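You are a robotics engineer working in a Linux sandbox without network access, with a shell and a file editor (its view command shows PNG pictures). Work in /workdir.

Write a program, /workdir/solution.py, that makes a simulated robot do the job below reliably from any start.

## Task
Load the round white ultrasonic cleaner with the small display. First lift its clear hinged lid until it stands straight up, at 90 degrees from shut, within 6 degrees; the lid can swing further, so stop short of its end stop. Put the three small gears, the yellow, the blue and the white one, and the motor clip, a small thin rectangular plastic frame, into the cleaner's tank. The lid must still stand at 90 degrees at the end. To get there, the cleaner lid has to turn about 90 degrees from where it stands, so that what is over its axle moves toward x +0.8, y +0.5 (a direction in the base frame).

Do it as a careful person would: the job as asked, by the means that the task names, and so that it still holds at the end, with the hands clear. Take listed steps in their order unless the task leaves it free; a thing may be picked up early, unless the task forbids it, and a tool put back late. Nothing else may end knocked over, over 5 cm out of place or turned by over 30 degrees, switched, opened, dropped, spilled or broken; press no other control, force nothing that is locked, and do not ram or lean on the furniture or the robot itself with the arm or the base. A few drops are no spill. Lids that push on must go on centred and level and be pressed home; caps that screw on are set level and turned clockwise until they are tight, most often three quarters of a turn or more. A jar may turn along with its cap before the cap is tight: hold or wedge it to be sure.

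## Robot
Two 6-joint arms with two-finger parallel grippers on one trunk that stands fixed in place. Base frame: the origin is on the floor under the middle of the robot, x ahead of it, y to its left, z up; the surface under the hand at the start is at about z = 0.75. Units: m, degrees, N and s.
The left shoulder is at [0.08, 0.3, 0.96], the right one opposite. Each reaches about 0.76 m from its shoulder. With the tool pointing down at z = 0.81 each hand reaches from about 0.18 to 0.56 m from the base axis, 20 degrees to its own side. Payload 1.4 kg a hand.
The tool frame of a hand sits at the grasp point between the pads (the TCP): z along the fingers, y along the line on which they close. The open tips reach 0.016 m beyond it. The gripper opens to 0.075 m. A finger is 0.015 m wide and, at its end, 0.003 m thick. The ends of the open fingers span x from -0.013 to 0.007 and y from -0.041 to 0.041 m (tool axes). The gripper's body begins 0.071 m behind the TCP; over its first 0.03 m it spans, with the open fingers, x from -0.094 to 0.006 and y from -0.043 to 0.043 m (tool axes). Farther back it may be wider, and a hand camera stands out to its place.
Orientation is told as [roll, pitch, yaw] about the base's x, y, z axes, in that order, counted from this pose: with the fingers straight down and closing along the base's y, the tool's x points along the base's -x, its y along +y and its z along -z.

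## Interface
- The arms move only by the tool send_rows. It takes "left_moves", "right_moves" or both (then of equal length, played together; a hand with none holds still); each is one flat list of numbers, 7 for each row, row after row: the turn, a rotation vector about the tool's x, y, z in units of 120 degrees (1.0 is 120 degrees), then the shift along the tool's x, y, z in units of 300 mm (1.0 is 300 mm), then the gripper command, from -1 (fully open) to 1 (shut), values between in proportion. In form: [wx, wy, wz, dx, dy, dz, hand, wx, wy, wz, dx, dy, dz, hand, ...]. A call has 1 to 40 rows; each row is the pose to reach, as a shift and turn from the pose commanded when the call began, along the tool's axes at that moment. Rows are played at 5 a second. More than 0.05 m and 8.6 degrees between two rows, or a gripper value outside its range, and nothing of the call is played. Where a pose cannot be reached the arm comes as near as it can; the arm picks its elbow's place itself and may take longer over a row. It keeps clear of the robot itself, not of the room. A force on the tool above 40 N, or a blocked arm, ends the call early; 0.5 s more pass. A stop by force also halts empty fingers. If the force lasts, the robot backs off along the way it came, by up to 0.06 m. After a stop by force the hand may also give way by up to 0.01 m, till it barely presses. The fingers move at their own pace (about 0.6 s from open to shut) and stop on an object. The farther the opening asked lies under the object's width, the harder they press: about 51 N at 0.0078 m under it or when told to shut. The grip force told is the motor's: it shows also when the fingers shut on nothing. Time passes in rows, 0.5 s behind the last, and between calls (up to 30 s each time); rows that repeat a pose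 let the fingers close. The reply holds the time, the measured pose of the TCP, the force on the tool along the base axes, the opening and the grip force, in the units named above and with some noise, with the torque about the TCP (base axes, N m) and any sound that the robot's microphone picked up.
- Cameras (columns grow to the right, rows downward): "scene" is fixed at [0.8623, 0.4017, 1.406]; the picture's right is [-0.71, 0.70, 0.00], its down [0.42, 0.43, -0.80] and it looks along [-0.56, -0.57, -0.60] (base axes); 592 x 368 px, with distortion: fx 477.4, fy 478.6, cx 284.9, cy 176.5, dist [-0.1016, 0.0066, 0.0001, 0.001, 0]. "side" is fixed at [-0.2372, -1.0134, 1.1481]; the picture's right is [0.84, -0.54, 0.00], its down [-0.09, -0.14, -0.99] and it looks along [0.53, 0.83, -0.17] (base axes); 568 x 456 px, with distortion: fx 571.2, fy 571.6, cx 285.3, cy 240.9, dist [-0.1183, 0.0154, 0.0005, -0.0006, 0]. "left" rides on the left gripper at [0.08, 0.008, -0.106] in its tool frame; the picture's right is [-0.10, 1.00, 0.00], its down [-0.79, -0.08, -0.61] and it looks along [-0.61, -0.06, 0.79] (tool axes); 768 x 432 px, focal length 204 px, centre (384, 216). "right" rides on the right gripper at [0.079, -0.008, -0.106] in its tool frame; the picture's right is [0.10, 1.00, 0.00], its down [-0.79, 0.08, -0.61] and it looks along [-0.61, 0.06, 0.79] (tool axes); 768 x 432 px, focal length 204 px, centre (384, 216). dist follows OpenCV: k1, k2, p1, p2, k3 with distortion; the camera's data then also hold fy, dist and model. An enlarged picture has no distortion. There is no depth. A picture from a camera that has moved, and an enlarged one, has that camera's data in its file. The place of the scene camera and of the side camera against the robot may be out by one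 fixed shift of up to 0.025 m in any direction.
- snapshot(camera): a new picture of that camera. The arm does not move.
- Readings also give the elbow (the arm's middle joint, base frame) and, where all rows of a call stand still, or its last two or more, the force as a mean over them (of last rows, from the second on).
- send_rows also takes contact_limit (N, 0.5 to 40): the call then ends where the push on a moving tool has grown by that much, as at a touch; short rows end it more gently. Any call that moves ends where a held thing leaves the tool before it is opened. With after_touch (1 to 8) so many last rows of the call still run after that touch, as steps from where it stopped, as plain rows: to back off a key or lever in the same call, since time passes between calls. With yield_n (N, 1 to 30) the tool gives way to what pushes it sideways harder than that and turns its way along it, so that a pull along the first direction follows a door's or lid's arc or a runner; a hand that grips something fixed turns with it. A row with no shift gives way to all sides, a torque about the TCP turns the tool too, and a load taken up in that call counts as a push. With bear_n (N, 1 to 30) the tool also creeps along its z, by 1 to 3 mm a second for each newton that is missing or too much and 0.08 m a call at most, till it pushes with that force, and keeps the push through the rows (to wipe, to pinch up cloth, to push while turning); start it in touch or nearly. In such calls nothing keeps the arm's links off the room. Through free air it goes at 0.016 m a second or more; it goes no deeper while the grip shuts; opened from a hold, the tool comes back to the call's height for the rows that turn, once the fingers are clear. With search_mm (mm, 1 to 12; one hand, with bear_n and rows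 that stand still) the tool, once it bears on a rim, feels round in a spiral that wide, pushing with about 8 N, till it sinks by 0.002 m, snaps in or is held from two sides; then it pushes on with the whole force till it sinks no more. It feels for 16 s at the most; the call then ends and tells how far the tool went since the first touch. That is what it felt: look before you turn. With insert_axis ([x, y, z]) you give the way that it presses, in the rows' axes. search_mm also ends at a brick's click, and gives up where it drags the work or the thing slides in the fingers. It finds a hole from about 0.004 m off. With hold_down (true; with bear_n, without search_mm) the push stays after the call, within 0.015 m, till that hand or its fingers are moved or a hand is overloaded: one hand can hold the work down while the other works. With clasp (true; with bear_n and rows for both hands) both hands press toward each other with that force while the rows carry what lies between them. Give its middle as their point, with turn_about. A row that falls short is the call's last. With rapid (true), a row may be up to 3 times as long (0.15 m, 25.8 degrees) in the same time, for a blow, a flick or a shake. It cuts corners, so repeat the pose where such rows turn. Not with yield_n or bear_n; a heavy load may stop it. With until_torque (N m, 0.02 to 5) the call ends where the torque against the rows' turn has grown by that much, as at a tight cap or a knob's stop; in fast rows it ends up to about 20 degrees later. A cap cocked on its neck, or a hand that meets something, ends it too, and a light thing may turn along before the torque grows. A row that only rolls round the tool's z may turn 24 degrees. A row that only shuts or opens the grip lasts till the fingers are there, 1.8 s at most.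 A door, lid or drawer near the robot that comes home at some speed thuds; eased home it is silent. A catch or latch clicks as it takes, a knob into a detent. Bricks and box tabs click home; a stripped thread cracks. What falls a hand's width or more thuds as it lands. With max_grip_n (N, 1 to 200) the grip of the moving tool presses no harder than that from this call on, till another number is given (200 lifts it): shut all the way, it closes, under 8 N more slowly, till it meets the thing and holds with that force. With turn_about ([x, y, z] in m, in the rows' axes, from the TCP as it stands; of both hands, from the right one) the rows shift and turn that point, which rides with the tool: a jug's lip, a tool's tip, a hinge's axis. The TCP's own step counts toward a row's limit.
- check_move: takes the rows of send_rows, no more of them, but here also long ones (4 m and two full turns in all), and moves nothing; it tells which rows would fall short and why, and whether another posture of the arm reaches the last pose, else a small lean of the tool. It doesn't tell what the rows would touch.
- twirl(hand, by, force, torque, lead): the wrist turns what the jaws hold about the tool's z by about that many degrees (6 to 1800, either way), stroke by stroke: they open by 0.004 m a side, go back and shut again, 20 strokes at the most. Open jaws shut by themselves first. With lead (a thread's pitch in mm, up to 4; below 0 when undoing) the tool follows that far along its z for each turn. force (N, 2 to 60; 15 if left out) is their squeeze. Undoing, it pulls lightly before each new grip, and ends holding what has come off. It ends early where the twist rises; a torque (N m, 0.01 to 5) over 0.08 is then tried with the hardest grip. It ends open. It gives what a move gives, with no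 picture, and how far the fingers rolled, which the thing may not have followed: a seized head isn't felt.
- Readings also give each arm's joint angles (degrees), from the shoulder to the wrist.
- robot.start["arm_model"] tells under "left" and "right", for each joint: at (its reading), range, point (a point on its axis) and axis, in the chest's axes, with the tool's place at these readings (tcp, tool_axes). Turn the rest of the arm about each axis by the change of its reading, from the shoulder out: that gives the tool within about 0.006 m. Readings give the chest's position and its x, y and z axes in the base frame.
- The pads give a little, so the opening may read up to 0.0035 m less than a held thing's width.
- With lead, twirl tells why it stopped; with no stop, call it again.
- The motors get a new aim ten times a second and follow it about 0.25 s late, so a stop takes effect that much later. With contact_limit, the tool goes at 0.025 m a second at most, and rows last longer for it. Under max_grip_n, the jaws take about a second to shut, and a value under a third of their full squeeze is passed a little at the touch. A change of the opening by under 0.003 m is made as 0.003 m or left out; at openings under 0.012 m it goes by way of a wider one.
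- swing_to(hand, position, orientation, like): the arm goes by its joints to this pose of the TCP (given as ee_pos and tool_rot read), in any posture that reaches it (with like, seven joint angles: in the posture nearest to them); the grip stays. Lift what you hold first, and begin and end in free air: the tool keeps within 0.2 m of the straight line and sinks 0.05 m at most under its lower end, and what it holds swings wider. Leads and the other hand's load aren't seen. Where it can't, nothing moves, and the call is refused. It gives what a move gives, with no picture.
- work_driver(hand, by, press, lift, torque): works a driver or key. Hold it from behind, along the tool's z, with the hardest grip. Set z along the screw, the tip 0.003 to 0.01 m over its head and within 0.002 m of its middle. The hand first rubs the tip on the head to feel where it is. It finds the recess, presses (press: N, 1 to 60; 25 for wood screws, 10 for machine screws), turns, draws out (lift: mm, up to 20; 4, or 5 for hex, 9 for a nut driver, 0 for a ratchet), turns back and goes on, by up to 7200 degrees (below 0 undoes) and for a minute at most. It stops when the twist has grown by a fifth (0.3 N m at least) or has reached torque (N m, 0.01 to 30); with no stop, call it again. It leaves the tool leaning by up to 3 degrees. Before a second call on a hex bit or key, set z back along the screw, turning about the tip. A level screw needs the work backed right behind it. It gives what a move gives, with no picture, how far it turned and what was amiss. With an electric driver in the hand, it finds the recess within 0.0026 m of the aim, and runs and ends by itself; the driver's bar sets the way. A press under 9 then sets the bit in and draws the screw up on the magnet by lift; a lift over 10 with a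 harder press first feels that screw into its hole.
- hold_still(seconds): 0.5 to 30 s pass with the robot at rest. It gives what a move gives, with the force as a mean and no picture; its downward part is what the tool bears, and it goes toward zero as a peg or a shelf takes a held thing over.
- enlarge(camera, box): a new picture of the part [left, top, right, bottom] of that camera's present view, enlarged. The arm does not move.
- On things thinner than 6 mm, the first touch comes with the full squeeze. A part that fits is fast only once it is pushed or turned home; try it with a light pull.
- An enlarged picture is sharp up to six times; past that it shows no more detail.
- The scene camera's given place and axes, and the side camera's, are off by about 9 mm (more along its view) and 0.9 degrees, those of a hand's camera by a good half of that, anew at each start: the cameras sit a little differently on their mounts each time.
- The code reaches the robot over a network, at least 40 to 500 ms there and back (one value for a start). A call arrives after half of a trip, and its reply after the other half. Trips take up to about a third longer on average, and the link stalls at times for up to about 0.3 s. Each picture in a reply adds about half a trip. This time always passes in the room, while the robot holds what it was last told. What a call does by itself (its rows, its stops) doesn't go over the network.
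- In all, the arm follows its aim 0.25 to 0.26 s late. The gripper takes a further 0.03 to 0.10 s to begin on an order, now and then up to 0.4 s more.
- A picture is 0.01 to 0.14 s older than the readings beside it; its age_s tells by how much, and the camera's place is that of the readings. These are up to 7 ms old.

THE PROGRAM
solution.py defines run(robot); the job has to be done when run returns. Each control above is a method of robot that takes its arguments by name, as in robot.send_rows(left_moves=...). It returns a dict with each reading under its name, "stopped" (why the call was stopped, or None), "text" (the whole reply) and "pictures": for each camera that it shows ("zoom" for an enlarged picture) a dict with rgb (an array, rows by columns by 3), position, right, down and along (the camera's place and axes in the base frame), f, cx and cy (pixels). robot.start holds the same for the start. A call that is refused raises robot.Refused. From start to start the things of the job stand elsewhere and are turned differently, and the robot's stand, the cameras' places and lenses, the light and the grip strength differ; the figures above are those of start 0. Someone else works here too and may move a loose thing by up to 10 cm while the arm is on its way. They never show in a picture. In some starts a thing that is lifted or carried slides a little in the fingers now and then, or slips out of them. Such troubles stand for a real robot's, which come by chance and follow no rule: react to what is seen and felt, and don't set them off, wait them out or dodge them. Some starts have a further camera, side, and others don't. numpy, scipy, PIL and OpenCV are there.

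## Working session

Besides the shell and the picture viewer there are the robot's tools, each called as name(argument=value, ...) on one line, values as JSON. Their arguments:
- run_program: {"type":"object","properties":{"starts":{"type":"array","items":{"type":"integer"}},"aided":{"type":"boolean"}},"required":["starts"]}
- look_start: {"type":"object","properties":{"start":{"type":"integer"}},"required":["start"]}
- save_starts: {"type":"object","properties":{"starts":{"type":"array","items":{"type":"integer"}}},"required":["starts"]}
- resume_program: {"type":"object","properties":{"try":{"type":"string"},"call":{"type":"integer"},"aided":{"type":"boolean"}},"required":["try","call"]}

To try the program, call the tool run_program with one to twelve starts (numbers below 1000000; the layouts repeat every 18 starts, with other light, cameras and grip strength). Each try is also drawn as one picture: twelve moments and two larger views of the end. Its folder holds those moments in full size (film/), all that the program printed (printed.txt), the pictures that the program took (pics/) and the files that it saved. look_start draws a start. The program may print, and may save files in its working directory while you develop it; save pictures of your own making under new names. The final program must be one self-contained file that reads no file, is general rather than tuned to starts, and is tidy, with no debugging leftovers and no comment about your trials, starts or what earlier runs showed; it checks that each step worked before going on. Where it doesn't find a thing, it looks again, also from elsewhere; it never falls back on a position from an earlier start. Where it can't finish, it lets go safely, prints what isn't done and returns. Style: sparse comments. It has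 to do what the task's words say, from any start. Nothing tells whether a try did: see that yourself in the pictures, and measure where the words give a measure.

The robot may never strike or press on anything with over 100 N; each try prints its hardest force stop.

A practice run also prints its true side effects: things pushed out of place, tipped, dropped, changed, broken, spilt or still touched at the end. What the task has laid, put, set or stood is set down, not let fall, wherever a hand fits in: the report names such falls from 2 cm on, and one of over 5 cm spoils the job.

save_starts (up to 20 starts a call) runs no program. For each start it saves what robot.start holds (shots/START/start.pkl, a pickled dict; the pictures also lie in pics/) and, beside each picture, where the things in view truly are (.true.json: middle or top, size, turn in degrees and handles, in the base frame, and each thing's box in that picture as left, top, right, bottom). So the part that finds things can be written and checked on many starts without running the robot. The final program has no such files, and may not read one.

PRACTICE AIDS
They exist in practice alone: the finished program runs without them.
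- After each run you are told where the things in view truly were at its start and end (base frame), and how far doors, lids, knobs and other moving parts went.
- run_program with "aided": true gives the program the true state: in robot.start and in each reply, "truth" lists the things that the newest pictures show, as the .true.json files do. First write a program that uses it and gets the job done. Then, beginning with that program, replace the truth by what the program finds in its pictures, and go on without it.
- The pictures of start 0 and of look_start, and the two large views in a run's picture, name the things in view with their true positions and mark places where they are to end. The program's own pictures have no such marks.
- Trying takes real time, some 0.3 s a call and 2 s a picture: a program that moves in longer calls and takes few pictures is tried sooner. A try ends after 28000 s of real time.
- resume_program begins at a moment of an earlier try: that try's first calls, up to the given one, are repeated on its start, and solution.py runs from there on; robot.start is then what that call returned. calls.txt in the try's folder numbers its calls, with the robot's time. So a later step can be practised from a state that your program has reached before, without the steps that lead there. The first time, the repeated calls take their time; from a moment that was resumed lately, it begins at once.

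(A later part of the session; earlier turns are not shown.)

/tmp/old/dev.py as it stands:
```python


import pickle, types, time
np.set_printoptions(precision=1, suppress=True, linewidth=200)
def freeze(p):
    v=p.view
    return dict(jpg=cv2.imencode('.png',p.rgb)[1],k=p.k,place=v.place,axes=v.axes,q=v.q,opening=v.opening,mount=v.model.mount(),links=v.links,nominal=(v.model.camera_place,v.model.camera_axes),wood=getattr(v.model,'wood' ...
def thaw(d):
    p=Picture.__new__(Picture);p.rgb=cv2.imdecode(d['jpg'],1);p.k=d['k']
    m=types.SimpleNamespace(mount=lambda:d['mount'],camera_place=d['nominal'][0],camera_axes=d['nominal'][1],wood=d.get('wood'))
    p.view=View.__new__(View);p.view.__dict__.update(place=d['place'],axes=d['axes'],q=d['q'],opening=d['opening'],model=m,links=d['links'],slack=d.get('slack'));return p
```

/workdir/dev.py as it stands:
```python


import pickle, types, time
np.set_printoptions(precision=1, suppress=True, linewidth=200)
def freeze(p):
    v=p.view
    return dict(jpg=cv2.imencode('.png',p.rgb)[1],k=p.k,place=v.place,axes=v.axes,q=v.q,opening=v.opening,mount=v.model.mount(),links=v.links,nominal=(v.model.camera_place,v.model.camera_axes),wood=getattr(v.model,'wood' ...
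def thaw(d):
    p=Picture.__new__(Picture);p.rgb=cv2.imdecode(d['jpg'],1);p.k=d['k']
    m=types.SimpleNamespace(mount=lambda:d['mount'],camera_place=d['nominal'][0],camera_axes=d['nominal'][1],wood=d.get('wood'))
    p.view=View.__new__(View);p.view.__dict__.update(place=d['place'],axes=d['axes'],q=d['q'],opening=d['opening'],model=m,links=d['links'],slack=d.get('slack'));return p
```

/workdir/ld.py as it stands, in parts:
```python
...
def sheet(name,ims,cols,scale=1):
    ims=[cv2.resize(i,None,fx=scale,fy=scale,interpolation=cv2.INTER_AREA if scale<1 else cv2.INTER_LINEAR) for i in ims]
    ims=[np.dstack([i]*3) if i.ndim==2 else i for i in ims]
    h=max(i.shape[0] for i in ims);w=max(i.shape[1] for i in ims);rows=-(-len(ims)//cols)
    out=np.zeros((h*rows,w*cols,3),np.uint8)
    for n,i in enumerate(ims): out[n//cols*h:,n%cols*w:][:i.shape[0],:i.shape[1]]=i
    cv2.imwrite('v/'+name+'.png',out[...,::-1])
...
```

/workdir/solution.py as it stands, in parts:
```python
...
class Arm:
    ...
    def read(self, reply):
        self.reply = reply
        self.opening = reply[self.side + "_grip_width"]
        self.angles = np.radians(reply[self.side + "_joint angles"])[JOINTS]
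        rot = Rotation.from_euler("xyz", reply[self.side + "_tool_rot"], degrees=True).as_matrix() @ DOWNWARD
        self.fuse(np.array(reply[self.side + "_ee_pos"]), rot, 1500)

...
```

View /workdir/runs/038_start266/film.png

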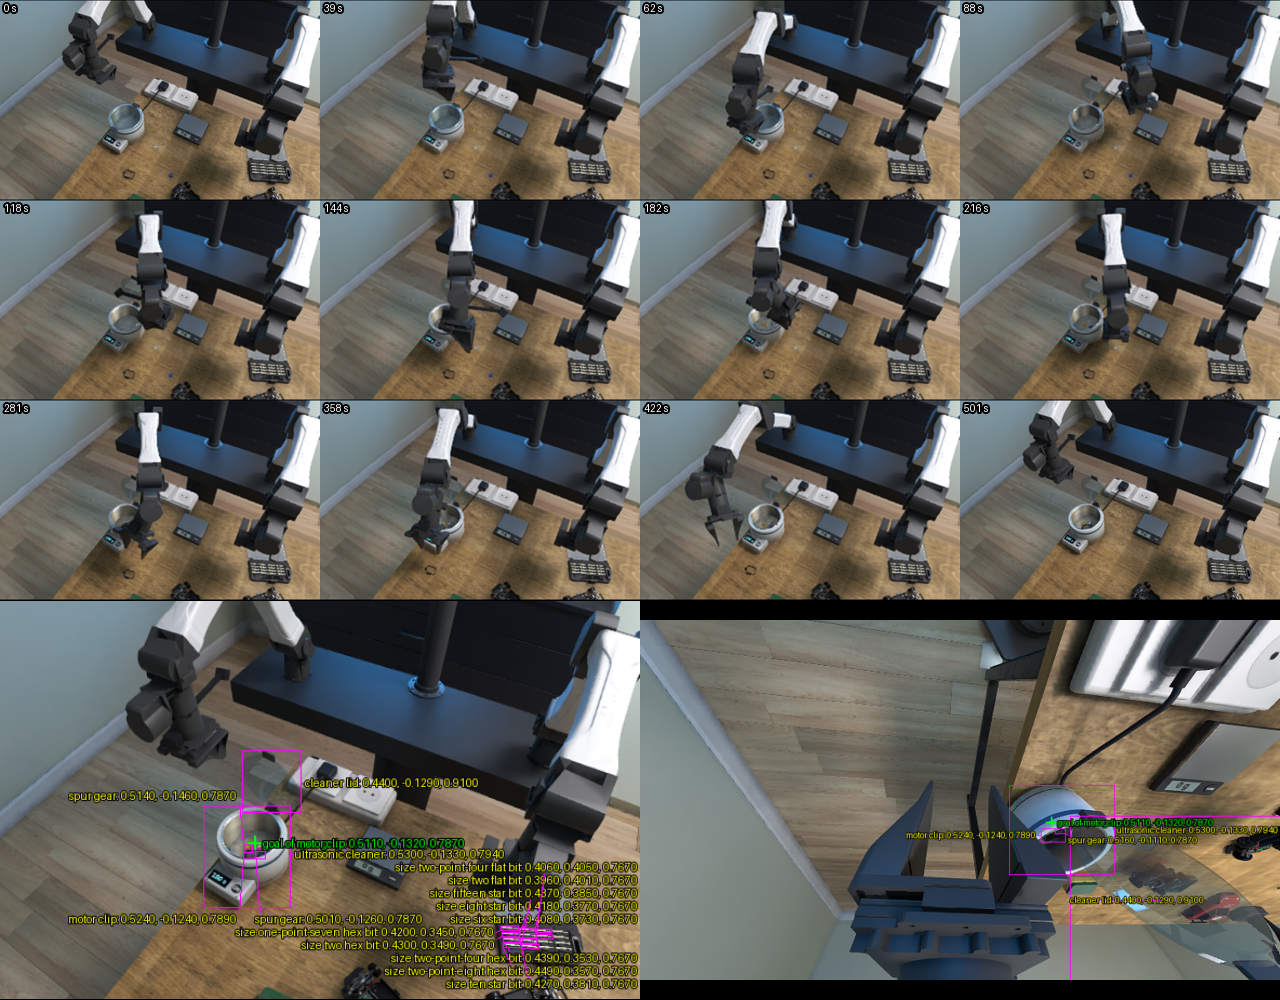

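```bash
cd /workdir && python3 - <<'E'
import glob,re,cv2
from ld import sheet
ims=[]
for d in sorted(glob.glob('runs/03[78]_*')):
    L=[l.split() for l in open(d+'/calls.txt') if l[0].isdigit()]
    s=''.join({'send_rows':'m','enlarge':'e'}.get(l[3],'?') for l in L)
    fs=sorted(glob.glob(d+'/pics/*_zoom.png'))
    for m in re.finditer(r'(?<=ee)m{8,}e(?=m{1,2}e)',s):
        n=s[:m.start()].count('e');print(d[-3:],m.start(),len(m[0])-1)
        for k in (n-2,n):
            im=cv2.imread(fs[k])[...,::-1].copy();cv2.putText(im,d[-3:]+(' before' if k<n else ' after'),(5,40),0,1.3,(255,0,0),3);ims.append(im)
sheet('a',ims,4,0.45)
E
```

```text
259 67 14
262 88 8
266 113 10
266 137 8
268 100 10
269 26 11
269 48 8
```

View /workdir/v/a.png

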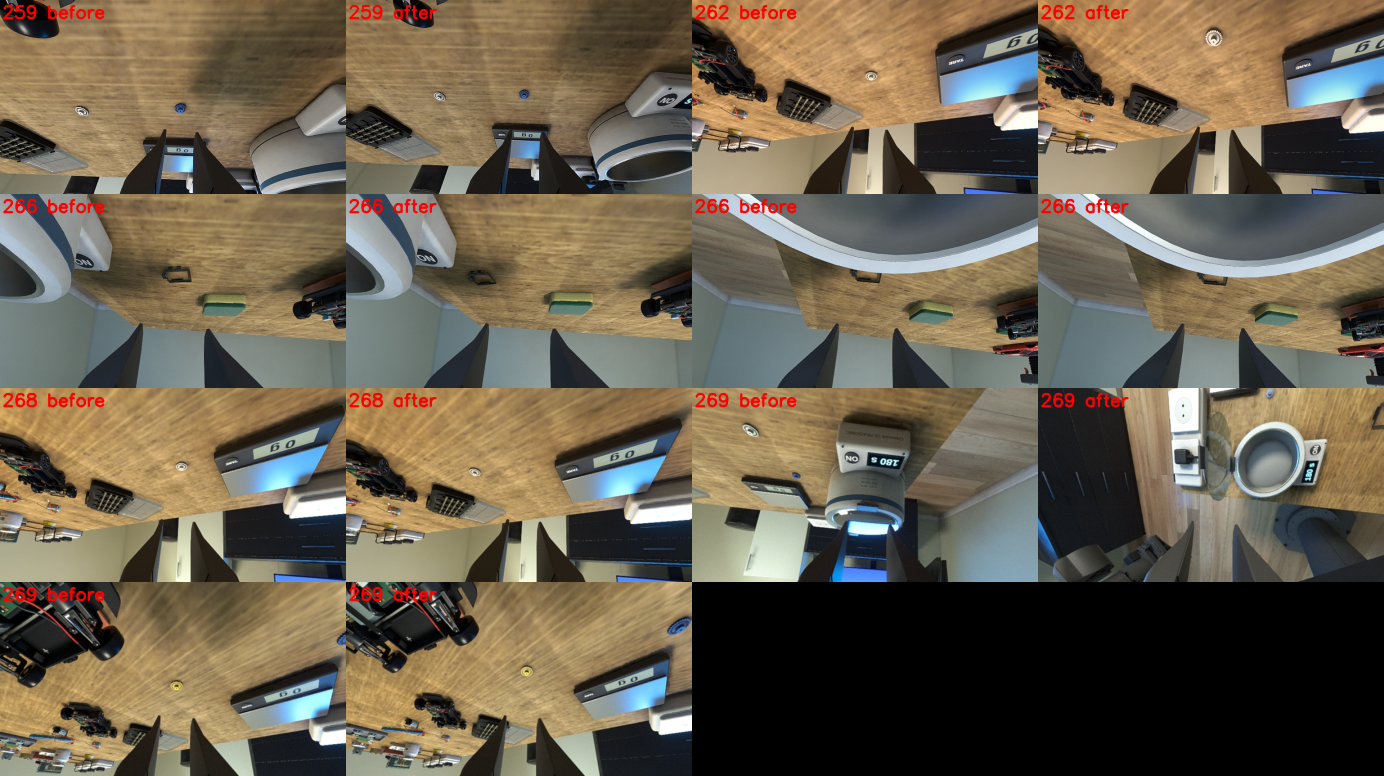

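```bash
cd /workdir && wc -l solution.py && python3 -c "import ast;ast.parse(open('solution.py').read());print('parses')" && md5sum solution.py final_036.py $(ls runs/038_start269/*.py 2>/dev/null); grep -nE "open\(|pickle|imwrite|truth|np\.load|np\.save" solution.py | head; ls -d runs/03[6-8]_*; for d in runs/03[6-8]_*; do echo "== $d"; tail -n 3 $d/printed.txt; done
```

```text
1894 solution.py
parses
80dda5d267be3cd2ed10e71a0700b13c  solution.py
80dda5d267be3cd2ed10e71a0700b13c  final_036.py
80dda5d267be3cd2ed10e71a0700b13c  runs/038_start269/solution.py
runs/036_start213
runs/036_start217
runs/036_start231
runs/036_start235
runs/036_start249
runs/037_start258
runs/037_start259
runs/037_start260
runs/037_start261
runs/037_start262
runs/037_start263
runs/038_start264
runs/038_start265
runs/038_start266
runs/038_start267
runs/038_start268
runs/038_start269
== runs/036_start213
clock 402 cpu 123 pics 45 mb 449 ['KIN right 90.0', 'LID 89.0 true None', 'LID 89.5 true None']
== runs/036_start217
clock 416 cpu 124 pics 45 mb 484 ['KIN right 89.1', 'LID 88.5 true None', 'LID 88.5 true None']
== runs/036_start231
clock 361 cpu 123 pics 46 mb 454 ['KIN right 89.2', 'LID 88.5 true None', 'LID 88.0 true None']
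== runs/036_start235
clock 364 cpu 116 pics 45 mb 452 ['KIN right 90.1', 'LID 89.0 true None', 'LID 89.0 true None']
== runs/036_start249
clock 368 cpu 127 pics 51 mb 470 ['KIN right 90.0', 'LID 89.5 true None', 'white gear has been moved pick<load<fetc', 'LID 90.5 true None']
== runs/037_start258
== runs/037_start259
== runs/037_start260
== runs/037_start261
== runs/037_start262
== runs/037_start263
== runs/038_start264
== runs/038_start265
== runs/038_start266
== runs/038_start267
== runs/038_start268
== runs/038_start269
```

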